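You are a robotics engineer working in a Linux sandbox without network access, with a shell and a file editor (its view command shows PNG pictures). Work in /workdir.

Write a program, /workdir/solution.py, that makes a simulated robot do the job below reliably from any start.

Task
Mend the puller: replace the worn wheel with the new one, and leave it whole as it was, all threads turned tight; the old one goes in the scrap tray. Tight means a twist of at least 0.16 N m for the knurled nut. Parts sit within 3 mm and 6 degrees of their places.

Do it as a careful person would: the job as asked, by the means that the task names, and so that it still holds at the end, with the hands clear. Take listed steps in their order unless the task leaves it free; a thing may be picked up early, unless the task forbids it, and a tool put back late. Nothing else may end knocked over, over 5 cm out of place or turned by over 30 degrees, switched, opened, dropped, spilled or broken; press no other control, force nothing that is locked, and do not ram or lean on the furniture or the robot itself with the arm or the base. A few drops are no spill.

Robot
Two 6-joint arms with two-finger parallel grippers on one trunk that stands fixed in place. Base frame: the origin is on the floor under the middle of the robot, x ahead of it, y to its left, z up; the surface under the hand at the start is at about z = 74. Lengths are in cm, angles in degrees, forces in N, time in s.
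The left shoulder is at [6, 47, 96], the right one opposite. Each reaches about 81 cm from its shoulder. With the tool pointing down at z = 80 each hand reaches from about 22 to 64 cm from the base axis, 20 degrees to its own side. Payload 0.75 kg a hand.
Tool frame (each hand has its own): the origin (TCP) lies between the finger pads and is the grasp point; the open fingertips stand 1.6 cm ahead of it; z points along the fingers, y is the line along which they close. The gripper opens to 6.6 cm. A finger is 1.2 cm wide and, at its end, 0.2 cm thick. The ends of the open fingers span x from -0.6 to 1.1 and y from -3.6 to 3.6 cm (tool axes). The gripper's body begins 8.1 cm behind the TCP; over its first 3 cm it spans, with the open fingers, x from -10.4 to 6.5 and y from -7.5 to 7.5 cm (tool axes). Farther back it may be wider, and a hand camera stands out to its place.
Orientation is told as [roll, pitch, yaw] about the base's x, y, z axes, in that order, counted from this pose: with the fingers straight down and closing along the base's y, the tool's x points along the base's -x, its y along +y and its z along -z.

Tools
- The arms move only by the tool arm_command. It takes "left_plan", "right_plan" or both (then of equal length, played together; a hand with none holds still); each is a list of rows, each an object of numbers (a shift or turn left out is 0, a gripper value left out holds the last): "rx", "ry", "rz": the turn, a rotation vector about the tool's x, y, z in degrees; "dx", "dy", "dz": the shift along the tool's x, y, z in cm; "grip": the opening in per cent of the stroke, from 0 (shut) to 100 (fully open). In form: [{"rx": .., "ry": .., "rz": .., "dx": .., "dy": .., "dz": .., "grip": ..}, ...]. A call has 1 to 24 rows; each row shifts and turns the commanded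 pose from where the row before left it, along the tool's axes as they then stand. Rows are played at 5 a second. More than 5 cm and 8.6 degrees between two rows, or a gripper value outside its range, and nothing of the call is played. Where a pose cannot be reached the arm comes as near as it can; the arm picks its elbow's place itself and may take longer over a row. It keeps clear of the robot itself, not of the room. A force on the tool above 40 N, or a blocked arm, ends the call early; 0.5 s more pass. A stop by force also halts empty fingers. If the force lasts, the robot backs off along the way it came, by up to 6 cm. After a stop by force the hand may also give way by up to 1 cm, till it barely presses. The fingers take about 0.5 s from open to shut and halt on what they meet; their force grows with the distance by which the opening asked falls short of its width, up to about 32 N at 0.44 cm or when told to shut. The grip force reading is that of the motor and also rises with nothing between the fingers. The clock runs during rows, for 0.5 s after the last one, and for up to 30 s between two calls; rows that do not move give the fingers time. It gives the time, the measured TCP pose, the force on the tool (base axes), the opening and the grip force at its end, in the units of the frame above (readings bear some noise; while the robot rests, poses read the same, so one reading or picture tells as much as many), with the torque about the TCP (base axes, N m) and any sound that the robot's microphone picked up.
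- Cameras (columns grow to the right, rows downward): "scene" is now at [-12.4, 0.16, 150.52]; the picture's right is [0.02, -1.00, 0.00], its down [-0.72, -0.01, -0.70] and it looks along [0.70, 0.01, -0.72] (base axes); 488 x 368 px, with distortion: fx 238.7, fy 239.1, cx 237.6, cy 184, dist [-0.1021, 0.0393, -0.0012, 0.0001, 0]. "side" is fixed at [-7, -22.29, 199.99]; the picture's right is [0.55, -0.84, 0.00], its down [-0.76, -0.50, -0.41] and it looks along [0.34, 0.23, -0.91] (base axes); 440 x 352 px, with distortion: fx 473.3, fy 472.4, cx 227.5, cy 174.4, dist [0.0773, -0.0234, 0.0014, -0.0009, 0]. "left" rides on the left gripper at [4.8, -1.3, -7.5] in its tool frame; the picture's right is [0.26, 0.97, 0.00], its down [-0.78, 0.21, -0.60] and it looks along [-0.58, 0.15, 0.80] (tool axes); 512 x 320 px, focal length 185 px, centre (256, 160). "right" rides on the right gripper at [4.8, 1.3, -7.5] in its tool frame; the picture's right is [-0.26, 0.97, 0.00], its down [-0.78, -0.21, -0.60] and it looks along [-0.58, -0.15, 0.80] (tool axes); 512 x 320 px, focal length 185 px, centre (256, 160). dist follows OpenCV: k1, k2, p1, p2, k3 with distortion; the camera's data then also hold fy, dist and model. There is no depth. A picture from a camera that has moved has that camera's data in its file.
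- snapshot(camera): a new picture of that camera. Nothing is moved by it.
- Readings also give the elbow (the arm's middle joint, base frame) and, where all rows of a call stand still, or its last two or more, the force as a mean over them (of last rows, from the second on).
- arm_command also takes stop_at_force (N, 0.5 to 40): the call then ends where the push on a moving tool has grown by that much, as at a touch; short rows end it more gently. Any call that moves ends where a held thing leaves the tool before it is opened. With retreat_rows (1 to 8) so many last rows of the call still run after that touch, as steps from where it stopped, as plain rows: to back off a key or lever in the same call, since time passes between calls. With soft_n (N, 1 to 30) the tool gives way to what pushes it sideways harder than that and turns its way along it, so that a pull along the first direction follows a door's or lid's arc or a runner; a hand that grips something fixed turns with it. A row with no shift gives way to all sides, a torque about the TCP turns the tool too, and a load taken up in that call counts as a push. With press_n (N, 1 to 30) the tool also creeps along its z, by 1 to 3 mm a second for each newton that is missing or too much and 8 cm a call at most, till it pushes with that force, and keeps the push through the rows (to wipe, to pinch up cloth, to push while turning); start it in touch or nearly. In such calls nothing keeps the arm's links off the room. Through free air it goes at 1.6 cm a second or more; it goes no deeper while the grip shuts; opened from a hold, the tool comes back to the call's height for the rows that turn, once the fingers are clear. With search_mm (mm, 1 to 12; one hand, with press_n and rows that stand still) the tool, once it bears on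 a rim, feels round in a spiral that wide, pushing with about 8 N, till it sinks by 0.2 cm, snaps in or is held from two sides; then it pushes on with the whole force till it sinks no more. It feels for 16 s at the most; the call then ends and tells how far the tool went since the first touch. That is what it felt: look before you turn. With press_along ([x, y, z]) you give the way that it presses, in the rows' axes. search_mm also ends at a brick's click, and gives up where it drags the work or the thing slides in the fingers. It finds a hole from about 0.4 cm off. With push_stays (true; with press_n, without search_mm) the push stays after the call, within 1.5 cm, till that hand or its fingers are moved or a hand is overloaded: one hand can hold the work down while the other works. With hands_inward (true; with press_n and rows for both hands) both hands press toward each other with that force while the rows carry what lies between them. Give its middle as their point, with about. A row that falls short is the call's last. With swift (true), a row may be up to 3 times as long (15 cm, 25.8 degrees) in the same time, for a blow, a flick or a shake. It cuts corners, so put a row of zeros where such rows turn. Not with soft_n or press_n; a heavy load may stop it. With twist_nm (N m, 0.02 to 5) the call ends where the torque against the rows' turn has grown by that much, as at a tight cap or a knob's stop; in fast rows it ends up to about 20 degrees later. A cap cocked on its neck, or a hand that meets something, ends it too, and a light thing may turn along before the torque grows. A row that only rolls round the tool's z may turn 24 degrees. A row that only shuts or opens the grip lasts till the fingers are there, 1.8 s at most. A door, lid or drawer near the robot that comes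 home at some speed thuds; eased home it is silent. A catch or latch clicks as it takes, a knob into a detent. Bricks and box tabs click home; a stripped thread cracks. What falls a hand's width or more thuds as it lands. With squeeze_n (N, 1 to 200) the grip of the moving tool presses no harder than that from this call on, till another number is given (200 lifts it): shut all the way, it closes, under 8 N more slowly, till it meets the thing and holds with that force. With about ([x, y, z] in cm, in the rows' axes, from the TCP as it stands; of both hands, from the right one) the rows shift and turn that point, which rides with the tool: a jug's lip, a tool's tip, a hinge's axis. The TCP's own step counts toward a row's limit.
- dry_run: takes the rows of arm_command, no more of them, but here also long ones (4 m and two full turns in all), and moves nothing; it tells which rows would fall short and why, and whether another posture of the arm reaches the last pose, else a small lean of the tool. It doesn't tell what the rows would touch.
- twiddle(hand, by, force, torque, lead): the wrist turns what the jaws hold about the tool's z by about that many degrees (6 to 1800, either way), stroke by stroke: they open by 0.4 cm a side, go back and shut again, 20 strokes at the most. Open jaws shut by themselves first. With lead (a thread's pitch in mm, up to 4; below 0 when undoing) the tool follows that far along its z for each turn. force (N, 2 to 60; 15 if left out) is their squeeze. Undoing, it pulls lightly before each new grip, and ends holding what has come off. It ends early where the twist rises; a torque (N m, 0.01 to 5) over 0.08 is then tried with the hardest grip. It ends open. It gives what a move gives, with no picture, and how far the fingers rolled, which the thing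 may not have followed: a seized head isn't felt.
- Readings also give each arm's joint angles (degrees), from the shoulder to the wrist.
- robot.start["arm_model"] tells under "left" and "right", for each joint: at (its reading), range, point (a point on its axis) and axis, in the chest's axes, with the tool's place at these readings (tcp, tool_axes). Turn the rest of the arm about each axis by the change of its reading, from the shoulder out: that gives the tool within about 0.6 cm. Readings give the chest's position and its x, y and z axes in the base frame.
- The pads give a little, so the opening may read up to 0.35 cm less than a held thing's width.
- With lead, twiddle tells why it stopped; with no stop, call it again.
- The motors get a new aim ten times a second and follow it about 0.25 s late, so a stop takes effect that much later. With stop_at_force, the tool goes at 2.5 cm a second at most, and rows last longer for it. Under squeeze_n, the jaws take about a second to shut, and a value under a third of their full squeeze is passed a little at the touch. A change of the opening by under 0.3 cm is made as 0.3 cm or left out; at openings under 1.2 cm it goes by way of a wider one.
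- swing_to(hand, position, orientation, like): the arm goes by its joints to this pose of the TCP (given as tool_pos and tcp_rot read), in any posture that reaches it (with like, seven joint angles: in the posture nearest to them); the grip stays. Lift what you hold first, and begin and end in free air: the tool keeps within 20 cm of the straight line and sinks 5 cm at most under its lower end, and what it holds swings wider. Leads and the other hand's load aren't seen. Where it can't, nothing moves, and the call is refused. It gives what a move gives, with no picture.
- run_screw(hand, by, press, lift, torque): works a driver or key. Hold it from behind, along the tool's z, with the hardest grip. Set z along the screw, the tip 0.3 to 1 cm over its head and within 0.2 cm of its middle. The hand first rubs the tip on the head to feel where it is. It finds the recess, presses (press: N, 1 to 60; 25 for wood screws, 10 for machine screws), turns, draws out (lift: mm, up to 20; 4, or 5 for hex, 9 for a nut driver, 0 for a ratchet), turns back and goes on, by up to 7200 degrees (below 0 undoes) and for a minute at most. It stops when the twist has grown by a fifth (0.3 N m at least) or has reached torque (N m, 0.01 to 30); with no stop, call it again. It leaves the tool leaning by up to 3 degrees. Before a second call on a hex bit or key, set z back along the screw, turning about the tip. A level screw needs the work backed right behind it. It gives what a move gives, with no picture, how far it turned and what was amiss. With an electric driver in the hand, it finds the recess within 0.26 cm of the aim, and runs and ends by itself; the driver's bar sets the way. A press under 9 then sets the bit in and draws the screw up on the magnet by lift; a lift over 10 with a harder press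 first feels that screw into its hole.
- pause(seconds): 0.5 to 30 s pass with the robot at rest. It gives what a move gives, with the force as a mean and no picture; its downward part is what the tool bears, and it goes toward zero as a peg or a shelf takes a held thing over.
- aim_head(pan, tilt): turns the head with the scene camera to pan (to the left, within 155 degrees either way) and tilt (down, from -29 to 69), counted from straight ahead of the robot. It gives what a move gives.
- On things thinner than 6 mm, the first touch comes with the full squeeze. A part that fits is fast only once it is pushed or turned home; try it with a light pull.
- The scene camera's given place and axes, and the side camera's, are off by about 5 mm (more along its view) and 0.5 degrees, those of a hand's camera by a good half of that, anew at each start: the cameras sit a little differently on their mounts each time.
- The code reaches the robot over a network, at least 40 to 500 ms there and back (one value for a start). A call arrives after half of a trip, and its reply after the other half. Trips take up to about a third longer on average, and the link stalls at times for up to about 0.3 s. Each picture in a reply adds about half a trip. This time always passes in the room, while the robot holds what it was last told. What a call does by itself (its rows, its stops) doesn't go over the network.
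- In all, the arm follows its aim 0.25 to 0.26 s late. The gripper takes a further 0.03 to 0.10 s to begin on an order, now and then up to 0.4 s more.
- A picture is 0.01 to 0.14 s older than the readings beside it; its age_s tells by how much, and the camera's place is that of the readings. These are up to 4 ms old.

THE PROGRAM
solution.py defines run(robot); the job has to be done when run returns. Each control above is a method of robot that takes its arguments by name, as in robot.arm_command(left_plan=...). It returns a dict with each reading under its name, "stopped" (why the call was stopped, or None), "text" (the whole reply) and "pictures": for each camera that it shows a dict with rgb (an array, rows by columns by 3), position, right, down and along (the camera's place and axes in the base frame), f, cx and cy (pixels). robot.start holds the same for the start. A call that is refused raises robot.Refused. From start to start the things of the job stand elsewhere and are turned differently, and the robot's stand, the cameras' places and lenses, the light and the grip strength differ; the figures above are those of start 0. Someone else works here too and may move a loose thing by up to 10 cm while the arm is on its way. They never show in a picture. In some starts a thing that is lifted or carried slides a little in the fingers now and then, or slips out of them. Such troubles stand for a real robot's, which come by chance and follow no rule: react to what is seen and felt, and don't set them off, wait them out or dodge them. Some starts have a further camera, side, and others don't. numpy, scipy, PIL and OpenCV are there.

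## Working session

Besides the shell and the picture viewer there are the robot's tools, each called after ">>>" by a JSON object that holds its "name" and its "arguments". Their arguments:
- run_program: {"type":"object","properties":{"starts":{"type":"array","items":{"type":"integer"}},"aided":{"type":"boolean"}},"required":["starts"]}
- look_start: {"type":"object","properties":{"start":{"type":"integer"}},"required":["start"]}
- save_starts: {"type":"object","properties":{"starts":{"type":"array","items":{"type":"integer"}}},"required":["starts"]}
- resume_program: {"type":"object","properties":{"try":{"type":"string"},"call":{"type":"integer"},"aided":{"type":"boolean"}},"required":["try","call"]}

Start 0 reads:
clock: 0.0
left_tool_pos: [33.4, 11.47, 103.37]
left_tcp_rot: [0.8, 0.6, -0.2]
left_ft_force: [1.0, -0.4, 0.0]
left_torque: [-0.01, 0.01, 0.0]
left_width: 6.59
left_finger_force: 0.0
left_joint angles: [52.4, 18.6, 0.0, 69.8, 0.0, 92.6, 52.1]
left_elbow: [15.29, 34.9, 122.5]
right_tool_pos: [33.69, -10.29, 103.37]
right_tcp_rot: [-0.7, 0.5, 0.2]
right_ft_force: [0.1, 0.6, 0.4]
right_torque: [0.0, 0.0, 0.02]
right_width: 6.59
right_finger_force: 0.1
right_joint angles: [53.0, 21.0, 0.0, 66.2, 0.0, 93.7, 52.8]
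right_elbow: [15.8, -34.0, 121.9]
chest position: [0.01, 0.01, 96.01]
chest axes: [[1.0, 0.0, 0.0], [0.0, 1.0, 0.0], [0.0, 0.0, 1.0]]
head pan, tilt: [1.1, 45.9]
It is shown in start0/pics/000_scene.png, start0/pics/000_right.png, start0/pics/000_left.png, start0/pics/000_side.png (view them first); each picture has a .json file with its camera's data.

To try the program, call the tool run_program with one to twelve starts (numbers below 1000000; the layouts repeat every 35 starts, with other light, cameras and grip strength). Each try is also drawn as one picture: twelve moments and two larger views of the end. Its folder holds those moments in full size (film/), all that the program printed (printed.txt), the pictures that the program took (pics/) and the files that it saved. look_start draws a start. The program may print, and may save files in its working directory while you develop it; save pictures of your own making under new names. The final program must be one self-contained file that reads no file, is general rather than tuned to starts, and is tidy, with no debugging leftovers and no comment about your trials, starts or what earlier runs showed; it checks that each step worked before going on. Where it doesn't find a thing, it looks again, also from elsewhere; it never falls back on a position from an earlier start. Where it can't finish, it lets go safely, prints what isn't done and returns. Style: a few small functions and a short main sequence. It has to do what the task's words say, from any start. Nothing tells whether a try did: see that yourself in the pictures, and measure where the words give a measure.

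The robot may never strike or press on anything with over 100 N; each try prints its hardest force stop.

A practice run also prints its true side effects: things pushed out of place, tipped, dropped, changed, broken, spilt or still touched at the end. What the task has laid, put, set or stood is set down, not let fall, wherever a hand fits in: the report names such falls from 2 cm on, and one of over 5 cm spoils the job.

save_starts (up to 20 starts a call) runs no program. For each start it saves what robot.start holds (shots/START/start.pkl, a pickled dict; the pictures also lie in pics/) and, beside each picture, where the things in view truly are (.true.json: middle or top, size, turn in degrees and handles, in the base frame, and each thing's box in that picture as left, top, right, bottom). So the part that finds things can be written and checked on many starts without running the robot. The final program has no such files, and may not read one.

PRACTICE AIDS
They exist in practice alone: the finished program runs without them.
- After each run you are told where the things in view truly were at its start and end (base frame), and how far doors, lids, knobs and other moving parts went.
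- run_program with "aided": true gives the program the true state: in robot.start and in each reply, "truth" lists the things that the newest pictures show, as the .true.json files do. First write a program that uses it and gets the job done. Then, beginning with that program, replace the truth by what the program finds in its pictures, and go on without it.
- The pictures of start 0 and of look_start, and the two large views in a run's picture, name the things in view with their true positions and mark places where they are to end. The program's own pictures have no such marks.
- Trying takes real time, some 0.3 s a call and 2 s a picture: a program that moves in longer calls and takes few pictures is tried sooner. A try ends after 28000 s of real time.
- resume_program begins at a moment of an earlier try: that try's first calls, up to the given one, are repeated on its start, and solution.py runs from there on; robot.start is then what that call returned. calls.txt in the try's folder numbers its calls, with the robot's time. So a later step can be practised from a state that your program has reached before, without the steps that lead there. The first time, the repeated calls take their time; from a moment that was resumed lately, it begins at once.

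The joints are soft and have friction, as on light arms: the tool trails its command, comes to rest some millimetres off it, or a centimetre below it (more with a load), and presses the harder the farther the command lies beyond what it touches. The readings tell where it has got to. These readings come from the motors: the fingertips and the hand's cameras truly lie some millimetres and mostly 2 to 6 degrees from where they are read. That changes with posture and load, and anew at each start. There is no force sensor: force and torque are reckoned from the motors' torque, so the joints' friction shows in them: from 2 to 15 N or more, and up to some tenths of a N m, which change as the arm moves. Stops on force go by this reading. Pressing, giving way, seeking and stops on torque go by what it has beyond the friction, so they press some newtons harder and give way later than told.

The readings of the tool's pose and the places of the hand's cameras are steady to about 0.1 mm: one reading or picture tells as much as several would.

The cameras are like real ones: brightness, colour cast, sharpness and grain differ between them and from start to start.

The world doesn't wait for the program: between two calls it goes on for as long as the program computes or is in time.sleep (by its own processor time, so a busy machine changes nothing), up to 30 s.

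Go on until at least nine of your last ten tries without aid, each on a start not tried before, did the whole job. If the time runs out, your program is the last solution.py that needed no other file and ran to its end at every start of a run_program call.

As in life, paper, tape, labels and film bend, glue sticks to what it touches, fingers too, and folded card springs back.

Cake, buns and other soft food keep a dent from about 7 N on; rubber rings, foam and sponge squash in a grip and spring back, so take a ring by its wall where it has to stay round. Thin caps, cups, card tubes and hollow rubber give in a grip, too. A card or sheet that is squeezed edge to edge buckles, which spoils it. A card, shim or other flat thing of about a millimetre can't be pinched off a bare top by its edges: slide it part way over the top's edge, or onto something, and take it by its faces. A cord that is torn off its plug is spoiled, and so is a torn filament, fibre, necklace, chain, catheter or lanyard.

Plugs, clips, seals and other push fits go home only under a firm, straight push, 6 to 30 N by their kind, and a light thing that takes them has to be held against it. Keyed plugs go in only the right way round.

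```bash
cd /workdir; ls -laR . | head -50; for f in start0/pics/*.json; do echo $f; cat $f; echo; done; nproc; free -g; python3 -V
```

```text
.:
total 16
drwxr-xr-x  4 agent agent 4096 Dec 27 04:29 .
drwxr-xr-x 22 root  root  4096 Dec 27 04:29 ..
drwxr-xr-x  2 agent agent 4096 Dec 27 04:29 pics
drwxr-xr-x  3 agent agent 4096 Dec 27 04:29 start0

./pics:
total 8
drwxr-xr-x 2 agent agent 4096 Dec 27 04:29 .
drwxr-xr-x 4 agent agent 4096 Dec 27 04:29 ..

./start0:
total 12
drwxr-xr-x 3 agent agent 4096 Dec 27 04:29 .
drwxr-xr-x 4 agent agent 4096 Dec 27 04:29 ..
drwxr-xr-x 2 agent agent 4096 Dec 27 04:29 pics

./start0/pics:
total 984
drwxr-xr-x 2 agent agent   4096 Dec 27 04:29 .
drwxr-xr-x 3 agent agent   4096 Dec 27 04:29 ..
-rw-r--r-- 1 agent agent    195 Jan  1  1970 000_left.json
-rw-r--r-- 1 agent agent 252867 Jan  1  1970 000_left.png
-rw-r--r-- 1 agent agent    197 Jan  1  1970 000_right.json
-rw-r--r-- 1 agent agent 234483 Jan  1  1970 000_right.png
-rw-r--r-- 1 agent agent    274 Jan  1  1970 000_scene.json
-rw-r--r-- 1 agent agent 240994 Jan  1  1970 000_scene.png
-rw-r--r-- 1 agent agent    275 Jan  1  1970 000_side.json
-rw-r--r-- 1 agent agent 248563 Jan  1  1970 000_side.png
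start0/pics/000_left.json
{"position": [28.66, 10.07, 110.86], "right": [-0.2507, 0.9679, 0.017], "down": [0.7831, 0.1925, 0.5913], "along": [0.5691, 0.1616, -0.8062], "f": 184.8, "cx": 256.0, "cy": 160.0, "age_s": 0.112}
start0/pics/000_right.json
{"position": [28.91, -9.05, 110.79], "right": [0.2548, 0.9669, -0.0134], "down": [0.7814, -0.1978, 0.592], "along": [0.5697, -0.1613, -0.8059], "f": 184.8, "cx": 256.0, "cy": 160.0, "age_s": 0.115}
start0/pics/000_scene.json
{"position": [-12.4, 0.16, 150.52], "right": [0.0188, -0.9998, 0.0], "down": [-0.7181, -0.0135, -0.6958], "along": [0.6957, 0.0131, -0.7182], "f": 238.7, "cx": 237.6, "cy": 184.0, "fy": 239.1, "dist": [-0.1021, 0.0393, -0.0012, 0.0001, 0], "model": "radial", "age_s": 0.105}
start0/pics/000_side.json
{"position": [-7.0, -22.29, 199.99], "right": [0.5495, -0.8355, 0.0], "down": [-0.7622, -0.5013, -0.4096], "along": [0.3422, 0.2251, -0.9123], "f": 473.3, "cx": 227.5, "cy": 174.4, "fy": 472.4, "dist": [0.0773, -0.0234, 0.0014, -0.0009, 0], "model": "radial", "age_s": 0.102}
2
               total        used        free      shared  buff/cache   available
Mem:               3           0           3           0           0           3
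Swap:              0           0           0
Python 3.13.15
```

View /workdir/start0/pics/000_scene.png

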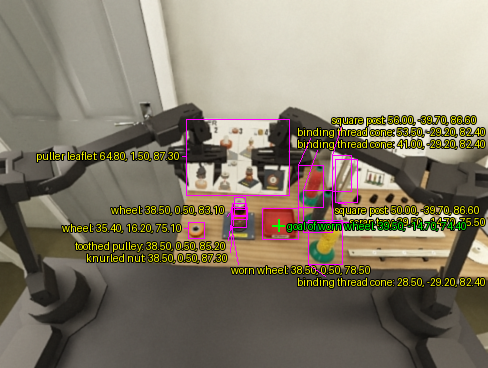

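View /workdir/start0/pics/000_right.png

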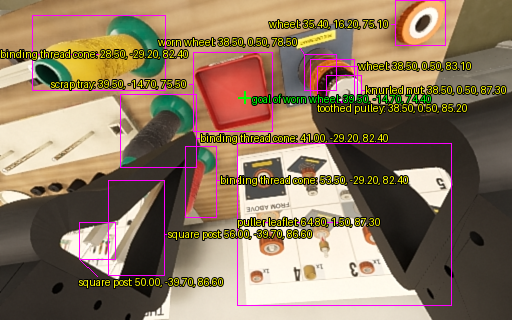

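View /workdir/start0/pics/000_left.png

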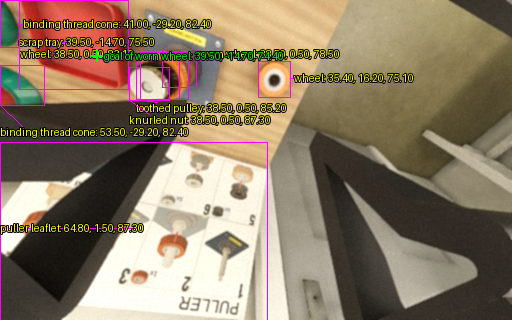

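View /workdir/start0/pics/000_side.png

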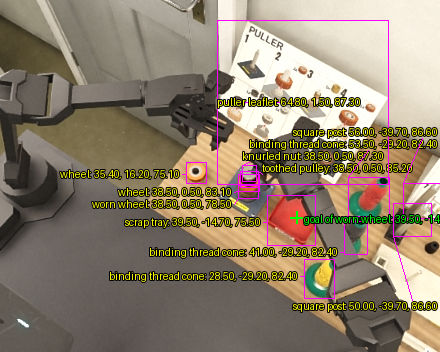

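>>> {"name": "save_starts", "arguments": {"starts": [0,1,2,3,4,5,6,7,8,9,10,11,12,13,14,15,16,17,18,19]}}

```text
shots/0: start.pkl, pics/000_scene.true.json, pics/000_right.true.json, pics/000_left.true.json, pics/000_side.true.json
shots/1: start.pkl, pics/000_scene.true.json, pics/000_right.true.json, pics/000_left.true.json, pics/000_side.true.json
shots/2: start.pkl, pics/000_scene.true.json, pics/000_right.true.json, pics/000_left.true.json, pics/000_side.true.json
shots/3: start.pkl, pics/000_scene.true.json, pics/000_right.true.json, pics/000_left.true.json, pics/000_side.true.json
shots/4: start.pkl, pics/000_scene.true.json, pics/000_right.true.json, pics/000_left.true.json, pics/000_side.true.json
shots/5: start.pkl, pics/000_scene.true.json, pics/000_right.true.json, pics/000_left.true.json, pics/000_side.true.json
shots/6: start.pkl, pics/000_scene.true.json, pics/000_right.true.json, pics/000_left.true.json, pics/000_side.true.json
shots/7: start.pkl, pics/000_scene.true.json, pics/000_right.true.json, pics/000_left.true.json, pics/000_side.true.json
shots/8: start.pkl, pics/000_scene.true.json, pics/000_right.true.json, pics/000_left.true.json, pics/000_side.true.json
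shots/9: start.pkl, pics/000_scene.true.json, pics/000_right.true.json, pics/000_left.true.json, pics/000_side.true.json
shots/10: start.pkl, pics/000_scene.true.json, pics/000_right.true.json, pics/000_left.true.json, pics/000_side.true.json
shots/11: start.pkl, pics/000_scene.true.json, pics/000_right.true.json, pics/000_left.true.json, pics/000_side.true.json
shots/12: start.pkl, pics/000_scene.true.json, pics/000_right.true.json, pics/000_left.true.json, pics/000_side.true.json
shots/13: start.pkl, pics/000_scene.true.json, pics/000_right.true.json, pics/000_left.true.json, pics/000_side.true.json
shots/14: start.pkl, pics/000_scene.true.json, pics/000_right.true.json, pics/000_left.true.json, pics/000_side.true.json
shots/15: start.pkl, pics/000_scene.true.json, pics/000_right.true.json, pics/000_left.true.json, pics/000_side.true.json
shots/16: start.pkl, pics/000_scene.true.json, pics/000_right.true.json, pics/000_left.true.json, pics/000_side.true.json
shots/17: start.pkl, pics/000_scene.true.json, pics/000_right.true.json, pics/000_left.true.json, pics/000_side.true.json
shots/18: start.pkl, pics/000_scene.true.json, pics/000_right.true.json, pics/000_left.true.json, pics/000_side.true.json
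shots/19: start.pkl, pics/000_scene.true.json, pics/000_right.true.json, pics/000_left.true.json, pics/000_side.true.json
```

>>> {"name": "save_starts", "arguments": {"starts": [20,21,22,23,24,25,26,27,28,29,30,31,32,33,34]}}

```text
shots/20: start.pkl, pics/000_scene.true.json, pics/000_right.true.json, pics/000_left.true.json, pics/000_side.true.json
shots/21: start.pkl, pics/000_scene.true.json, pics/000_right.true.json, pics/000_left.true.json, pics/000_side.true.json
shots/22: start.pkl, pics/000_scene.true.json, pics/000_right.true.json, pics/000_left.true.json, pics/000_side.true.json
shots/23: start.pkl, pics/000_scene.true.json, pics/000_right.true.json, pics/000_left.true.json, pics/000_side.true.json
shots/24: start.pkl, pics/000_scene.true.json, pics/000_right.true.json, pics/000_left.true.json, pics/000_side.true.json
shots/25: start.pkl, pics/000_scene.true.json, pics/000_right.true.json, pics/000_left.true.json, pics/000_side.true.json
shots/26: start.pkl, pics/000_scene.true.json, pics/000_right.true.json, pics/000_left.true.json, pics/000_side.true.json
shots/27: start.pkl, pics/000_scene.true.json, pics/000_right.true.json, pics/000_left.true.json, pics/000_side.true.json
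shots/28: start.pkl, pics/000_scene.true.json, pics/000_right.true.json, pics/000_left.true.json, pics/000_side.true.json
shots/29: start.pkl, pics/000_scene.true.json, pics/000_right.true.json, pics/000_left.true.json, pics/000_side.true.json
shots/30: start.pkl, pics/000_scene.true.json, pics/000_right.true.json, pics/000_left.true.json, pics/000_side.true.json
shots/31: start.pkl, pics/000_scene.true.json, pics/000_right.true.json, pics/000_left.true.json, pics/000_side.true.json
shots/32: start.pkl, pics/000_scene.true.json, pics/000_right.true.json, pics/000_left.true.json, pics/000_side.true.json
shots/33: start.pkl, pics/000_scene.true.json, pics/000_right.true.json, pics/000_left.true.json, pics/000_side.true.json
shots/34: start.pkl, pics/000_scene.true.json, pics/000_right.true.json, pics/000_left.true.json, pics/000_side.true.json
```

```bash
cd /workdir; ls -R shots/0; cat shots/0/pics/000_scene.true.json; python3 -c "
import pickle
s=pickle.load(open('shots/0/start.pkl','rb'))
for k,v in s.items():
    if k=='pictures':
        for c,p in v.items():
            print(c,{a:(b if a!='rgb' else b.shape) for a,b in p.items()})
    else: print(k,':',v)
"; pip list 2>/dev/null
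```

```text
shots/0:
pics
start.pkl

shots/0/pics:
000_left.json
000_left.png
000_left.true.json
000_right.json
000_right.png
000_right.true.json
000_scene.json
000_scene.png
000_scene.true.json
000_side.json
000_side.png
000_side.true.json
{"time_s": 0.0, "things": [{"name": "wheel", "centre": [35.4, 16.2, 75.1], "size": [5.6, 5.6, 2.2], "yaw": 81.0, "tilt": 0, "foot_top_z": [74.0, 76.2], "box": [188, 222, 204, 238]}, {"name": "wheel", "centre": [38.5, 0.5, 83.1], "size": [5.6, 5.6, 2.2], "yaw": -90.0, "tilt": 0, "foot_top_z": [82.0, 84.2], "box": [231, 207, 247, 219]}, {"name": "toothed pulley", "centre": [38.5, 0.5, 85.2], "size": [4.5, 4.5, 2.1], "yaw": -90.0, "tilt": 0, "foot_top_z": [84.2, 86.3], "box": [232, 203, 246, 215]}, {"name": "knurled nut", "centre": [38.5, 0.5, 87.3], "size": [3.8, 3.8, 2.0], "yaw": -90.0, "tilt": 0, "foot_top_z": [86.3, 88.3], "box": [234, 197, 245, 209]}, {"name": "worn wheel", "centre": [38.5, 0.5, 78.5], "size": [5.6, 5.6, 2.2], "yaw": -90.0, "tilt": 0, "foot_top_z": [77.4, 79.6], "box": [231, 216, 246, 227]}, {"name": "scrap tray", "top": [39.5, -14.7, 74.4], "size": [11.4, 11.4], "yaw": -90.0}, {"name": "binding thread cone", "centre": [28.5, -29.2, 82.4], "size": [9.4, 9.4, 16.8], "yaw": -40.0, "tilt": 0, "foot_top_z": [74.0, 90.8], "box": [308, 220, 342, 264]}, {"name": "scrap tray", "centre": [39.5, -14.7, 75.5], "size": [12.0, 12.0, 3.0], "yaw": -90.0, "tilt": 0, "foot_top_z": [74.0, 77.0], "box": [262, 208, 298, 239]}, {"name": "binding thread cone", "centre": [41.0, -29.2, 82.4], "size": [9.4, 9.4, 16.8], "yaw": 10.0, "tilt": 0, "foot_top_z": [74.0, 90.8], "box": [303, 190, 332, 232]}, {"name": "binding thread cone", "centre": [53.5, -29.2, 82.4], "size": [9.4, 9.4, 16.8], "yaw": -90.0, "tilt": 0, "foot_top_z": [74.0, 90.8],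 "box": [298, 165, 323, 207]}, {"name": "square post", "centre": [50.0, -39.7, 86.6], "size": [1.6, 1.6, 23.7], "yaw": -90.0, "tilt": 0, "foot_top_z": [74.8, 98.5], "box": [335, 159, 357, 202]}, {"name": "puller leaflet", "centre": [64.8, 1.5, 87.3], "size": [42.0, 19.3, 26.5], "yaw": -92.0, "tilt": 0, "foot_top_z": [74.0, 100.5], "box": [186, 119, 289, 195]}, {"name": "square post", "centre": [56.0, -39.7, 86.6], "size": [1.6, 1.6, 23.7], "yaw": -90.0, "tilt": 0, "foot_top_z": [74.8, 98.5], "box": [332, 155, 351, 191]}]}stopped : None
text : clock: 0.0
left_tool_pos: [33.4, 11.47, 103.37]
left_tcp_rot: [0.8, 0.6, -0.2]
left_ft_force: [1.0, -0.4, 0.0]
left_torque: [-0.01, 0.01, 0.0]
left_width: 6.59
left_finger_force: 0.0
left_joint angles: [52.4, 18.6, 0.0, 69.8, 0.0, 92.6, 52.1]
left_elbow: [15.29, 34.9, 122.5]
right_tool_pos: [33.69, -10.29, 103.37]
right_tcp_rot: [-0.7, 0.5, 0.2]
right_ft_force: [0.1, 0.6, 0.4]
right_torque: [0.0, 0.0, 0.02]
right_width: 6.59
right_finger_force: 0.1
right_joint angles: [53.0, 21.0, 0.0, 66.2, 0.0, 93.7, 52.8]
right_elbow: [15.8, -34.0, 121.9]
chest position: [0.01, 0.01, 96.01]
chest axes: [[1.0, 0.0, 0.0], [0.0, 1.0, 0.0], [0.0, 0.0, 1.0]]
head pan, tilt: [1.1, 45.9]
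clock : 0.0
left_tool_pos : [33.4, 11.47, 103.37]
left_tcp_rot : [0.8, 0.6, -0.2]
left_ft_force : [1.0, -0.4, 0.0]
left_torque : [-0.01, 0.01, 0.0]
left_width : 6.59
left_finger_force : 0.0
left_joint angles : [52.4, 18.6, 0.0, 69.8, 0.0, 92.6, 52.1]
left_elbow : [15.29, 34.9, 122.5]
right_tool_pos : [33.69, -10.29, 103.37]
right_tcp_rot : [-0.7, 0.5, 0.2]
right_ft_force : [0.1, 0.6, 0.4]
right_torque : [0.0, 0.0, 0.02]
right_width : 6.59
right_finger_force : 0.1
right_joint angles : [53.0, 21.0, 0.0, 66.2, 0.0, 93.7, 52.8]
right_elbow : [15.8, -34.0, 121.9]
chest position : [0.01, 0.01, 96.01]
chest axes : [[1.0, 0.0, 0.0], [0.0, 1.0, 0.0], [0.0, 0.0, 1.0]]
head pan, tilt : [1.1, 45.9]
scene {'position': array([-12.4 ,   0.16, 150.52]), 'right': array([ 0.0188, -0.9998,  0.    ]), 'down': array([-0.7181, -0.0135, -0.6958]), 'along': array([ 0.6957,  0.0131, -0.7182]), 'f': 238.7, 'cx': 237.6, 'cy': 184.0, 'fy': 239.1, 'dist': array([-1.021e-01,  3.930e-02, -1.200e-03,  1.000e-04,  0.000e+00]), 'model': 'radial', 'age_s': 0.105, 'rgb': (368, 488, 3)}
right {'position': array([ 28.91,  -9.05, 110.79]), 'right': array([ 0.2548,  0.9669, -0.0134]), 'down': array([ 0.7814, -0.1978,  0.592 ]), 'along': array([ 0.5697, -0.1613, -0.8059]), 'f': 184.8, 'cx': 256.0, 'cy': 160.0, 'age_s': 0.115, 'rgb': (320, 512, 3)}
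left {'position': array([ 28.66,  10.07, 110.86]), 'right': array([-0.2507,  0.9679,  0.017 ]), 'down': array([0.7831, 0.1925, 0.5913]), 'along': array([ 0.5691,  0.1616, -0.8062]), 'f': 184.8, 'cx': 256.0, 'cy': 160.0, 'age_s': 0.112, 'rgb': (320, 512, 3)}
side {'position': array([ -7.  , -22.29, 199.99]), 'right': array([ 0.5495, -0.8355,  0.    ]), 'down': array([-0.7622, -0.5013, -0.4096]), 'along': array([ 0.3422,  0.2251, -0.9123]), 'f': 473.3, 'cx': 227.5, 'cy': 174.4, 'fy': 472.4, 'dist': array([ 0.0773, -0.0234,  0.0014, -0.0009,  0.    ]), 'model': 'radial', 'age_s': 0.102, 'rgb': (352, 440, 3)}
arm_model : {'left': {'at': [52.38, 18.65, 0.0, 69.78, 0.04, 92.58, 52.15], 'range': [[-175.0, 175.0], [-104.0, 70.0], [0.0, 0.0], [2.0, 178.0], [-175.0, 175.0], [-105.0, 126.0], [-175.0, 175.0]], 'point': [[6.0, 47.0, -4.8], [6.0, 47.0, 0.0], [6.0, 47.0, 0.0], [15.3, 34.93, 26.52], [27.5, 19.1, 27.07], [33.6, 11.18, 27.35], [33.49, 11.32, 16.87]], 'axis': [[0.0, 0.0, -1.0], [0.7921, 0.6104, 0.0], [0.0, 0.0, 0.0], [0.7921, 0.6104, 0.0], [-0.6101, 0.7918, -0.0275], [0.7921, 0.6103, -0.0006], [0.0112, -0.0135, 0.9998]], 'slides': [False, False, False, False, False, False, False], 'tcp': [33.39, 11.45, 7.37], 'tool_axes': [[-0.9999, 0.0033, 0.0105], [0.0035, 0.9999, 0.0135], [-0.0104, 0.0135, -0.9999]]}, 'right': {'at': [52.99, 21.01, 0.0, 66.18, -0.02, 93.73, 52.78], 'range': [[-175.0, 175.0], [-104.0, 70.0], [0.0, 0.0], [2.0, 178.0], [-175.0, 175.0], [-105.0, 126.0], [-175.0, 175.0]], 'point': [[6.0, -47.0, -4.81], [6.0, -47.0, 0.0], [6.0, -47.0, 0.0], [15.82, -33.97, 25.87], [27.85, -18.02, 26.85], [33.86, -10.05, 27.34], [33.76, -10.18, 16.87]], 'axis': [[0.0, 0.0, 1.0], [-0.7985, 0.602, 0.0], [0.0, 0.0, 0.0], [-0.7985, 0.602, 0.0], [0.6012, 0.7976, 0.0491], [-0.7985,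 0.602, -0.0004], [-0.0093, -0.013, -0.9999]], 'slides': [False, False, False, False, False, False, False], 'tcp': [33.68, -10.3, 7.37], 'tool_axes': [[-1.0, -0.0028, 0.0085], [-0.0029, 0.9999, -0.0129], [-0.0085, -0.013, -0.9999]]}}
```

```bash
cd /workdir; python3 -c "
import pickle,json,glob
for i in range(35):
    s=pickle.load(open(f'shots/{i}/start.pkl','rb'))
    print('==',i,list(s['pictures']),s['left_tool_pos'],s['right_tool_pos'],s['head pan, tilt'], s['chest position'],s['arm_model']['left']['point'][0])
    seen=set()
    for f in sorted(glob.glob(f'shots/{i}/pics/*.true.json')):
        for t in json.load(open(f))['things']:
            k=(t['name'],tuple(t.get('centre',t.get('top'))))
            if k in seen or 'centre' not in t: continue
            seen.add(k)
            if t['name'] in('binding thread cone','square post'): continue
            print('   ',t['name'],t['centre'],t['size'],t['yaw'],t.get('foot_top_z'))
" > all.txt; head -120 all.txt; python3 -c "import numpy,scipy,cv2,PIL;print(numpy.__version__,scipy.__version__,cv2.__version__,PIL.__version__)"; python3 -c "import matplotlib"; python3 -c "import torch"; python3 -c "import sklearn"; which gcc g++ cc
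```

```text
== 0 ['scene', 'right', 'left', 'side'] [33.4, 11.47, 103.37] [33.69, -10.29, 103.37] [1.1, 45.9] [0.01, 0.01, 96.01] [6.0, 47.0, -4.8]
    wheel [35.4, 16.2, 75.1] [5.6, 5.6, 2.2] 81.0 [74.0, 76.2]
    wheel [38.5, 0.5, 83.1] [5.6, 5.6, 2.2] -90.0 [82.0, 84.2]
    toothed pulley [38.5, 0.5, 85.2] [4.5, 4.5, 2.1] -90.0 [84.2, 86.3]
    knurled nut [38.5, 0.5, 87.3] [3.8, 3.8, 2.0] -90.0 [86.3, 88.3]
    worn wheel [38.5, 0.5, 78.5] [5.6, 5.6, 2.2] -90.0 [77.4, 79.6]
    scrap tray [39.5, -14.7, 75.5] [12.0, 12.0, 3.0] -90.0 [74.0, 77.0]
    puller leaflet [64.8, 1.5, 87.3] [42.0, 19.3, 26.5] -92.0 [74.0, 100.5]
== 1 ['scene', 'right', 'left', 'side'] [29.96, 18.82, 110.28] [27.44, -8.76, 107.19] [7.8, 42.6] [-0.0, 0.01, 95.98] [6.0, 47.0, -4.8]
    wheel [39.4, 18.4, 75.1] [5.6, 5.6, 2.2] -142.0 [74.0, 76.2]
    spacer sleeve [43.5, 5.5, 80.8] [3.2, 3.2, 2.4] -90.0 [79.6, 82.0]
    wheel [43.5, 5.5, 83.1] [5.6, 5.6, 2.2] -90.0 [82.0, 84.2]
    toothed pulley [43.5, 5.5, 85.2] [4.5, 4.5, 2.1] -90.0 [84.2, 86.3]
    knurled nut [43.5, 5.5, 87.3] [3.8, 3.8, 2.0] -90.0 [86.3, 88.3]
    worn wheel [43.5, 5.5, 78.5] [5.6, 5.6, 2.2] -90.0 [77.4, 79.6]
    scrap tray [44.5, -9.7, 75.5] [12.0, 12.0, 3.0] -90.0 [74.0, 77.0]
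== 2 ['scene', 'right', 'left', 'side'] [31.76, 15.44, 103.43] [32.44, -13.88, 106.02] [-10.6, 49.9] [-0.02, 0.02, 96.0] [6.0, 47.0, -4.81]
    wheel [30.4, 16.0, 75.1] [5.6, 5.6, 2.2] -19.0 [74.0, 76.2]
    wheel [38.5, 0.5, 83.1] [5.6, 5.6, 2.2] -90.0 [82.0, 84.2]
    toothed pulley [38.5, 0.5, 85.2] [4.5, 4.5, 2.1] -90.0 [84.2, 86.3]
    knurled nut [38.5, 0.5, 87.3] [3.8, 3.8, 2.0] -90.0 [86.3, 88.3]
    worn wheel [38.5, 0.5, 78.5] [5.6, 5.6, 2.2] -90.0 [77.4, 79.6]
    scrap tray [39.5, -14.7, 75.5] [12.0, 12.0, 3.0] -90.0 [74.0, 77.0]
    puller leaflet [61.0, -0.1, 87.3] [42.0, 19.3, 26.5] -98.0 [74.0, 100.5]
== 3 ['scene', 'right', 'left', 'side'] [32.73, 13.25, 103.45] [33.43, -11.24, 103.38] [-18.3, 52.9] [0.01, -0.0, 96.02] [6.0, 47.0, -4.81]
    wheel [37.0, 18.6, 75.1] [5.6, 5.6, 2.2] 126.0 [74.0, 76.2]
    wheel [38.5, 0.5, 83.1] [5.6, 5.6, 2.2] -90.0 [82.0, 84.2]
    toothed pulley [38.5, 0.5, 85.2] [4.5, 4.5, 2.1] -90.0 [84.2, 86.3]
    knurled nut [38.5, 0.5, 87.3] [3.8, 3.8, 2.0] -90.0 [86.3, 88.3]
    worn wheel [38.5, 0.5, 78.5] [5.6, 5.6, 2.2] -90.0 [77.4, 79.6]
    scrap tray [39.5, -14.7, 75.5] [12.0, 12.0, 3.0] -90.0 [74.0, 77.0]
    puller leaflet [61.3, 1.2, 87.3] [42.0, 19.3, 26.5] -85.0 [74.0, 100.5]
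    post holder [53.0, -39.7, 75.6] [10.0, 4.4, 3.2] 0.0 [74.0, 77.2]
== 4 ['scene', 'right', 'left', 'side'] [28.47, 4.88, 109.56] [29.32, -19.8, 110.34] [-24.8, 59.0] [-0.01, -0.01, 96.02] [6.0, 47.0, -4.81]
    wheel [45.2, 6.8, 75.1] [5.6, 5.6, 2.2] 50.0 [74.0, 76.2]
    wheel [43.5, -9.5, 83.1] [5.6, 5.6, 2.2] -90.0 [82.0, 84.2]
    toothed pulley [43.5, -9.5, 85.2] [4.5, 4.5, 2.1] -90.0 [84.2, 86.3]
    knurled nut [43.5, -9.5, 87.3] [3.8, 3.8, 2.0] -90.0 [86.3, 88.3]
    worn wheel [43.5, -9.5, 78.5] [5.6, 5.6, 2.2] -90.0 [77.4, 79.6]
    scrap tray [44.5, -24.7, 75.5] [12.0, 12.0, 3.0] -90.0 [74.0, 77.0]
== 5 ['scene', 'right', 'left', 'side'] [31.53, 16.05, 109.93] [33.41, -11.21, 103.43] [13.4, 60.7] [0.01, 0.01, 96.0] [6.0, 47.0, -4.8]
    wheel [42.4, -6.5, 75.1] [5.6, 5.6, 2.2] 75.0 [74.0, 76.2]
    wheel [43.5, 5.5, 83.1] [5.6, 5.6, 2.2] -90.0 [82.0, 84.2]
    toothed pulley [43.5, 5.5, 85.2] [4.5, 4.5, 2.1] -90.0 [84.2, 86.3]
    knurled nut [43.5, 5.5, 87.3] [3.8, 3.8, 2.0] -90.0 [86.3, 88.3]
    worn wheel [43.5, 5.5, 78.5] [5.6, 5.6, 2.2] -90.0 [77.4, 79.6]
    scrap tray [34.8, 20.8, 75.5] [12.0, 12.0, 3.0] -173.0 [74.0, 77.0]
    post holder [58.0, -34.7, 75.6] [10.0, 4.4, 3.2] 0.0 [74.0, 77.2]
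    puller leaflet [68.8, 6.6, 87.3] [42.0, 19.3, 26.5] -91.0 [74.0, 100.5]
== 6 ['scene', 'right', 'left', 'side'] [33.65, 24.76, 109.98] [28.18, -6.23, 109.36] [8.3, 45.5] [0.01, -0.01, 95.99] [6.0, 47.0, -4.8]
    wheel [36.1, 16.1, 75.1] [5.6, 5.6, 2.2] -113.0 [74.0, 76.2]
    wheel [48.5, 10.5, 83.1] [5.6, 5.6, 2.2] -90.0 [82.0, 84.2]
    toothed pulley [48.5, 10.5, 85.2] [4.5, 4.5, 2.1] -90.0 [84.2, 86.3]
    knurled nut [48.5, 10.5, 87.3] [3.8, 3.8, 2.0] -90.0 [86.3, 88.3]
    worn wheel [48.5, 10.5, 78.5] [5.6, 5.6, 2.2] -90.0 [77.4, 79.6]
    scrap tray [49.5, -4.7, 75.5] [12.0, 12.0, 3.0] -90.0 [74.0, 77.0]
== 7 ['scene', 'right', 'left', 'side'] [31.61, 15.88, 107.33] [32.04, -14.78, 103.44] [20.0, 49.0] [-0.0, 0.01, 95.99] [6.0, 47.0, -4.8]
    wheel [37.9, 14.4, 75.1] [5.6, 5.6, 2.2] -30.0 [74.0, 76.2]
    wheel [38.5, 0.5, 83.1] [5.6, 5.6, 2.2] -90.0 [82.0, 84.2]
    toothed pulley [38.5, 0.5, 85.2] [4.5, 4.5, 2.1] -90.0 [84.2, 86.3]
    knurled nut [38.5, 0.5, 87.3] [3.8, 3.8, 2.0] -90.0 [86.3, 88.3]
    worn wheel [38.5, 0.5, 78.5] [5.6, 5.6, 2.2] -90.0 [77.4, 79.6]
    scrap tray [39.5, -14.7, 75.5] [12.0, 12.0, 3.0] -90.0 [74.0, 77.0]
    puller leaflet [65.6, -0.3, 87.3] [42.0, 19.3, 26.5] -85.0 [74.0, 100.5]
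    post holder [53.0, -39.7, 75.6] [10.0, 4.4, 3.2] 0.0 [74.0, 77.2]
== 8 ['scene', 'right', 'left', 'side'] [33.47, 11.22, 103.4] [32.58, -13.52, 103.46] [-11.4, 51.9] [0.0, 0.01, 96.0] [6.0, 47.0, -4.81]
    wheel [45.7, 12.6, 75.1] [5.6, 5.6, 2.2] 56.0 [74.0, 76.2]
    spacer sleeve [38.5, 0.5, 80.8] [3.2, 3.2, 2.4] -90.0 [79.6, 82.0]
    wheel [38.5, 0.5, 83.1] [5.6, 5.6, 2.2] -90.0 [82.0, 84.2]
    toothed pulley [38.5, 0.5, 85.2] [4.5, 4.5, 2.1] -90.0 [84.2, 86.3]
    knurled nut [38.5, 0.5, 87.3] [3.8, 3.8, 2.0] -90.0 [86.3, 88.3]
    worn wheel [38.5, 0.5, 78.5] [5.6, 5.6, 2.2] -90.0 [77.4, 79.6]
    scrap tray [39.5, -14.7, 75.5] [12.0, 12.0, 3.0] -90.0 [74.0, 77.0]
    puller leaflet [67.5, -1.1, 87.3] [42.0, 19.3, 26.5] -92.0 [74.0, 100.5]
    post holder [53.0, -39.7, 75.6] [10.0, 4.4, 3.2] 0.0 [74.0, 77.2]
== 9 ['scene', 'right', 'left', 'side'] [34.44, 23.66, 108.17] [28.08, -6.7, 108.38] [-5.1, 59.5] [-0.0, -0.02, 96.02] [6.0, 47.0, -4.81]
    wheel [31.9, 17.9, 75.1] [5.6, 5.6, 2.2] -58.0 [74.0, 76.2]
    wheel [43.5, 5.5, 83.1] [5.6, 5.6, 2.2] -90.0 [82.0, 84.2]
    toothed pulley [43.5, 5.5, 85.2] [4.5, 4.5, 2.1] -90.0 [84.2, 86.3]
    knurled nut [43.5, 5.5, 87.3] [3.8, 3.8, 2.0] -90.0 [86.3, 88.3]
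    worn wheel [43.5, 5.5, 78.5] [5.6, 5.6, 2.2] -90.0 [77.4, 79.6]
    scrap tray [44.5, -9.7, 75.5] [12.0, 12.0, 3.0] -90.0 [74.0, 77.0]
== 10 ['scene', 'right', 'left', 'side'] [28.33, 39.76, 108.51] [39.54, -46.99, 103.57] [27.0, 53.2] [-0.01, 0.02, 95.99] [6.0, 47.0, -4.8]
    wheel [28.1, 17.2, 75.1] [5.6, 5.6, 2.2] -82.0 [74.0, 76.2]
    wheel [33.9, 27.6, 83.1] [5.6, 5.6, 2.2] -45.0 [82.0, 84.2]
    toothed pulley [33.9, 27.6, 85.2] [4.5, 4.5, 2.1] -45.0 [84.2, 86.3]
    knurled nut [33.9, 27.6, 87.3] [3.8, 3.8, 2.0] -45.0 [86.3, 88.3]
    worn wheel [33.9, 27.6, 78.5] [5.6, 5.6, 2.2] -45.0 [77.4, 79.6]
    puller leaflet [54.3, 46.2, 87.3] [42.0, 19.3, 26.5] -40.0 [74.0, 100.5]
2.3.5 1.16.1 4.12.0 12.3.0Traceback (most recent call last):
  File "<string>", line 13, in <module>
    print('   ',t['name'],t['centre'],t['size'],t['yaw'],t.get('foot_top_z'))
                                      ~^^^^^^^^
KeyError: 'size'
Traceback (most recent call last):
  File "<string>", line 1, in <module>
    import matplotlib
ModuleNotFoundError: No module named 'matplotlib'
Traceback (most recent call last):
  File "<string>", line 1, in <module>
    import torch
ModuleNotFoundError: No module named 'torch'
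Traceback (most recent call last):
  File "<string>", line 1, in <module>
    import sklearn
ModuleNotFoundError: No module named 'sklearn'
which: no gcc in (/usr/local/sbin:/usr/local/bin:/usr/sbin:/usr/bin:/sbin:/bin)
which: no g++ in (/usr/local/sbin:/usr/local/bin:/usr/sbin:/usr/bin:/sbin:/bin)
which: no cc in (/usr/local/sbin:/usr/local/bin:/usr/sbin:/usr/bin:/sbin:/bin)
```

```bash
cd /workdir; mkdir -p v; cat > mont.py <<'E'
import sys,cv2,numpy as np
def mont(ims,cols,out,scale=1,labels=None):
    ims=[cv2.resize(i,None,fx=scale,fy=scale,interpolation=cv2.INTER_CUBIC if scale>1 else cv2.INTER_AREA) for i in ims]
    h=max(i.shape[0] for i in ims);w=max(i.shape[1] for i in ims)
    rows=(len(ims)+cols-1)//cols
    M=np.zeros((rows*h,cols*w,3),np.uint8)
    for k,i in enumerate(ims):
        y,x=k//cols*h,k%cols*w
        M[y:y+i.shape[0],x:x+i.shape[1]]=i
        if labels: 
            cv2.putText(M,str(labels[k]),(x+3,y+14),0,0.5,(0,0,0),3)
            cv2.putText(M,str(labels[k]),(x+3,y+14),0,0.5,(0,255,255),1)
    cv2.imwrite(out,M)
E
python3 -c "
from mont import *
mont([cv2.imread(f'shots/{i}/pics/000_scene.png') for i in range(12)],4,'v/a.png',1,list(range(12)))
mont([cv2.imread(f'shots/0/pics/000_{c}.png') for c in ['right','left']],1,'v/b.png',2.5)
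"
```

```text
(no output)
```

```bash
cd /workdir; cat > truth.py <<'E'
import json,glob
def things(i):
    out={}
    for f in sorted(glob.glob(f'/workdir/shots/{i}/pics/*.true.json')):
        for t in json.load(open(f))['things']:
            k=(t['name'],tuple(t.get('centre',t.get('top',[]))))
            out[k]=t
    return list(out.values())
E
python3 -c "
import pickle,json,glob
from truth import *
names=set()
for i in range(35):
    s=pickle.load(open(f'shots/{i}/start.pkl','rb'))
    T=things(i)
    for t in T: names.add(t['name'])
    g=lambda n,c=lambda t:True:[(t['centre'],t.get('yaw')) for t in T if t['name']==n and 'centre' in t and c(t)]
    print(i,'side' in s['pictures'],s['left_tool_pos'],s['right_tool_pos'],'nut',g('knurled nut'),'worn',[x[0][2] for x in g('worn wheel')],'new',g('wheel',lambda t:t['centre'][2]<76),'tray',g('scrap tray'))
print(names)
for t in things(10): print(t)
"
```

```text
0 True [33.4, 11.47, 103.37] [33.69, -10.29, 103.37] nut [([38.5, 0.5, 87.3], -90.0)] worn [78.5] new [([35.4, 16.2, 75.1], 81.0)] tray [([39.5, -14.7, 75.5], -90.0)]
1 True [29.96, 18.82, 110.28] [27.44, -8.76, 107.19] nut [([43.5, 5.5, 87.3], -90.0)] worn [78.5] new [([39.4, 18.4, 75.1], -142.0)] tray [([44.5, -9.7, 75.5], -90.0)]
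2 True [31.76, 15.44, 103.43] [32.44, -13.88, 106.02] nut [([38.5, 0.5, 87.3], -90.0)] worn [78.5] new [([30.4, 16.0, 75.1], -19.0)] tray [([39.5, -14.7, 75.5], -90.0)]
3 True [32.73, 13.25, 103.45] [33.43, -11.24, 103.38] nut [([38.5, 0.5, 87.3], -90.0)] worn [78.5] new [([37.0, 18.6, 75.1], 126.0)] tray [([39.5, -14.7, 75.5], -90.0)]
4 True [28.47, 4.88, 109.56] [29.32, -19.8, 110.34] nut [([43.5, -9.5, 87.3], -90.0)] worn [78.5] new [([45.2, 6.8, 75.1], 50.0)] tray [([44.5, -24.7, 75.5], -90.0)]
5 True [31.53, 16.05, 109.93] [33.41, -11.21, 103.43] nut [([43.5, 5.5, 87.3], -90.0)] worn [78.5] new [([42.4, -6.5, 75.1], 75.0)] tray [([34.8, 20.8, 75.5], -173.0)]
6 True [33.65, 24.76, 109.98] [28.18, -6.23, 109.36] nut [([48.5, 10.5, 87.3], -90.0)] worn [78.5] new [([36.1, 16.1, 75.1], -113.0)] tray [([49.5, -4.7, 75.5], -90.0)]
7 True [31.61, 15.88, 107.33] [32.04, -14.78, 103.44] nut [([38.5, 0.5, 87.3], -90.0)] worn [78.5] new [([37.9, 14.4, 75.1], -30.0)] tray [([39.5, -14.7, 75.5], -90.0)]
8 True [33.47, 11.22, 103.4] [32.58, -13.52, 103.46] nut [([38.5, 0.5, 87.3], -90.0)] worn [78.5] new [([45.7, 12.6, 75.1], 56.0)] tray [([39.5, -14.7, 75.5], -90.0)]
9 True [34.44, 23.66, 108.17] [28.08, -6.7, 108.38] nut [([43.5, 5.5, 87.3], -90.0)] worn [78.5] new [([31.9, 17.9, 75.1], -58.0)] tray [([44.5, -9.7, 75.5], -90.0)]
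10 True [28.33, 39.76, 108.51] [39.54, -46.99, 103.57] nut [([33.9, 27.6, 87.3], -45.0)] worn [78.5] new [([28.1, 17.2, 75.1], -82.0)] tray [([45.4, 17.5, 75.5], -45.0)]
11 True [30.31, 18.26, 110.23] [28.31, -5.61, 107.01] nut [([43.5, 5.5, 87.3], -90.0)] worn [78.5] new [([32.2, 20.7, 75.1], -82.0)] tray [([44.5, -9.7, 75.5], -90.0)]
12 True [34.18, 24.08, 108.32] [27.19, -9.62, 109.29] nut [([43.5, 5.5, 87.3], -90.0)] worn [78.5] new [([31.6, 20.0, 75.1], -45.0)] tray [([44.5, -9.7, 75.5], -90.0)]
13 True [33.3, 11.75, 103.42] [26.95, -10.32, 107.49] nut [([38.5, 0.5, 87.3], -90.0)] worn [78.5] new [([45.3, 13.3, 75.1], -21.0)] tray [([39.5, -14.7, 75.5], -90.0)]
14 True [43.06, 28.76, 103.43] [28.33, -5.57, 109.27] nut [([43.5, 5.5, 87.3], -90.0)] worn [78.5] new [([38.0, 18.4, 75.1], 82.0)] tray [([44.5, -9.7, 75.5], -90.0)]
15 True [31.19, 16.57, 106.38] [34.23, -8.52, 103.35] nut [([43.5, 5.5, 87.3], -90.0)] worn [78.5] new [([32.1, 18.7, 75.1], -45.0)] tray [([44.5, -9.7, 75.5], -90.0)]
16 True [29.61, 19.4, 113.16] [28.34, -5.48, 109.5] nut [([43.5, 10.5, 87.3], -90.0)] worn [78.5] new [([30.5, 1.8, 75.1], 163.0)] tray [([44.5, -4.7, 75.5], -90.0)]
17 True [32.11, 14.67, 103.42] [34.45, -7.32, 103.36] nut [([43.5, 5.5, 87.3], -90.0)] worn [78.5] new [([31.4, 15.1, 75.1], 12.0)] tray [([44.5, -9.7, 75.5], -90.0)]
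18 True [28.05, 6.89, 109.52] [35.43, -22.02, 103.51] nut [([38.5, -4.5, 87.3], -90.0)] worn [78.5] new [([36.1, 10.7, 75.1], 179.0)] tray [([39.5, -19.7, 75.5], -90.0)]
19 True [31.1, 16.89, 111.38] [32.78, -13.03, 103.43] nut [([38.5, 0.5, 87.3], -90.0)] worn [78.5] new [([40.9, 13.5, 75.1], -174.0)] tray [([39.5, -14.7, 75.5], -90.0)]
20 True [28.94, 20.39, 114.85] [35.19, -2.53, 103.25] nut [([43.5, 15.5, 87.3], -90.0)] worn [78.5] new [([31.3, 12.6, 75.1], 115.0)] tray [([44.5, 0.3, 75.5], -90.0)]
21 True [30.92, 17.14, 109.47] [27.81, -7.56, 108.39] nut [([43.5, 5.5, 87.3], -90.0)] worn [78.5] new [([43.3, 17.5, 75.1], 14.0)] tray [([44.5, -9.7, 75.5], -90.0)]
22 True [31.55, 15.93, 103.46] [31.52, -15.89, 106.02] nut [([38.5, 0.5, 87.3], -90.0)] worn [78.5] new [([38.5, 14.3, 75.1], -72.0)] tray [([39.5, -14.7, 75.5], -90.0)]
23 True [32.51, 13.79, 103.39] [26.22, -11.94, 107.51] nut [([38.5, 0.5, 87.3], -90.0)] worn [78.5] new [([44.8, 16.4, 75.1], 56.0)] tray [([39.5, -14.7, 75.5], -90.0)]
24 True [32.28, 14.4, 103.44] [32.74, -13.09, 103.39] nut [([38.5, 0.5, 87.3], -90.0)] worn [78.5] new [([37.0, 15.5, 75.1], 128.0)] tray [([39.5, -14.7, 75.5], -90.0)]
25 True [29.13, 20.1, 110.91] [28.45, -4.71, 109.01] nut [([38.5, 10.5, 87.3], -90.0)] worn [78.5] new [([34.4, 26.3, 75.1], -133.0)] tray [([39.5, -4.7, 75.5], -90.0)]
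26 True [33.09, 12.18, 103.41] [33.18, -11.86, 103.42] nut [([38.5, 0.5, 87.3], -90.0)] worn [78.5] new [([48.1, 6.8, 75.1], -104.0)] tray [([39.5, -14.7, 75.5], -90.0)]
27 True [33.85, 9.97, 103.35] [33.02, -25.67, 110.7] nut [([48.5, -9.5, 87.3], -90.0)] worn [78.5] new [([43.8, 5.1, 75.1], 149.0)] tray [([49.5, -24.7, 75.5], -90.0)]
28 True [28.68, 20.72, 110.99] [34.71, -6.42, 103.27] nut [([38.5, 5.5, 87.3], -90.0)] worn [78.5] new [([34.4, 16.7, 75.1], -165.0)] tray [([39.5, -9.7, 75.5], -90.0)]
29 True [26.26, 12.1, 108.83] [31.09, -16.74, 108.88] nut [([38.5, 0.5, 87.3], -90.0)] worn [78.5] new [([31.8, 12.9, 75.1], -32.0)] tray [([39.5, -14.7, 75.5], -90.0)]
30 True [26.91, 10.62, 106.32] [28.85, -20.41, 112.09] nut [([38.5, -4.5, 87.3], -90.0)] worn [78.5] new [([33.8, 9.7, 75.1], -141.0)] tray [([39.5, -19.7, 75.5], -90.0)]
31 True [33.09, 12.23, 103.35] [26.08, -12.53, 108.96] nut [([38.5, -4.5, 87.3], -90.0)] worn [78.5] new [([43.7, 7.5, 75.1], 110.0)] tray [([39.5, -19.7, 75.5], -90.0)]
32 True [26.84, 10.74, 110.05] [33.34, -11.34, 103.4] nut [([43.5, 0.5, 87.3], -90.0)] worn [78.5] new [([38.5, 16.9, 75.1], -169.0)] tray [([44.5, -14.7, 75.5], -90.0)]
33 True [35.69, 21.67, 103.46] [34.02, -9.01, 103.33] nut [([43.5, 5.5, 87.3], -90.0)] worn [78.5] new [([32.0, 11.7, 75.1], 151.0)] tray [([44.5, -9.7, 75.5], -90.0)]
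34 True [36.88, 19.63, 103.45] [28.0, -7.03, 108.2] nut [([43.5, 5.5, 87.3], -90.0)] worn [78.5] new [([34.6, 18.1, 75.1], -81.0)] tray [([44.5, -9.7, 75.5], -90.0)]
{'puller leaflet', 'worn wheel', 'scrap tray', 'post holder', 'knurled nut', 'wheel', 'spacer sleeve', 'door lever', 'binding thread cone', 'toothed pulley', 'square post'}
{'name': 'wheel', 'centre': [28.1, 17.2, 75.1], 'size': [5.6, 5.6, 2.2], 'yaw': -82.0, 'tilt': 0, 'foot_top_z': [74.0, 76.2], 'box': [209, 182, 232, 205]}
{'name': 'wheel', 'centre': [33.9, 27.6, 83.1], 'size': [5.6, 5.6, 2.2], 'yaw': -45.0, 'tilt': 0, 'foot_top_z': [82.0, 84.2], 'box': [208, 130, 232, 151]}
{'name': 'toothed pulley', 'centre': [33.9, 27.6, 85.2], 'size': [4.5, 4.5, 2.1], 'yaw': -45.0, 'tilt': 0, 'foot_top_z': [84.2, 86.3], 'box': [210, 129, 230, 146]}
{'name': 'knurled nut', 'centre': [33.9, 27.6, 87.3], 'size': [3.8, 3.8, 2.0], 'yaw': -45.0, 'tilt': 0, 'foot_top_z': [86.3, 88.3], 'box': [211, 123, 228, 141]}
{'name': 'worn wheel', 'centre': [33.9, 27.6, 78.5], 'size': [5.6, 5.6, 2.2], 'yaw': -45.0, 'tilt': 0, 'foot_top_z': [77.4, 79.6], 'box': [209, 143, 232, 156]}
{'name': 'scrap tray', 'top': [45.4, 17.5, 74.4], 'size': [11.4, 11.4], 'yaw': -45.0}
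{'name': 'puller leaflet', 'centre': [54.3, 46.2, 87.3], 'size': [42.0, 19.3, 26.5], 'yaw': -40.0, 'tilt': 0, 'foot_top_z': [74.0, 100.5], 'box': [169, -7, 361, 102]}
{'name': 'door lever', 'centre': [28.5, 79.6, 102.1], 'handles': [[20.8, 76.2, 102.2]], 'moves': 'turns', 'axis': [-0.71, -0.71, 0.0], 'pivot': [29.8, 75.4, 102.0], 'now': -0.0, 'shut_open': [0.0, 40.0]}
{'name': 'scrap tray', 'centre': [45.4, 17.5, 75.5], 'size': [12.0, 12.0, 3.0], 'yaw': -45.0, 'tilt': 0, 'foot_top_z': [74.0, 77.0], 'box': [251, 131, 308, 189]}
```

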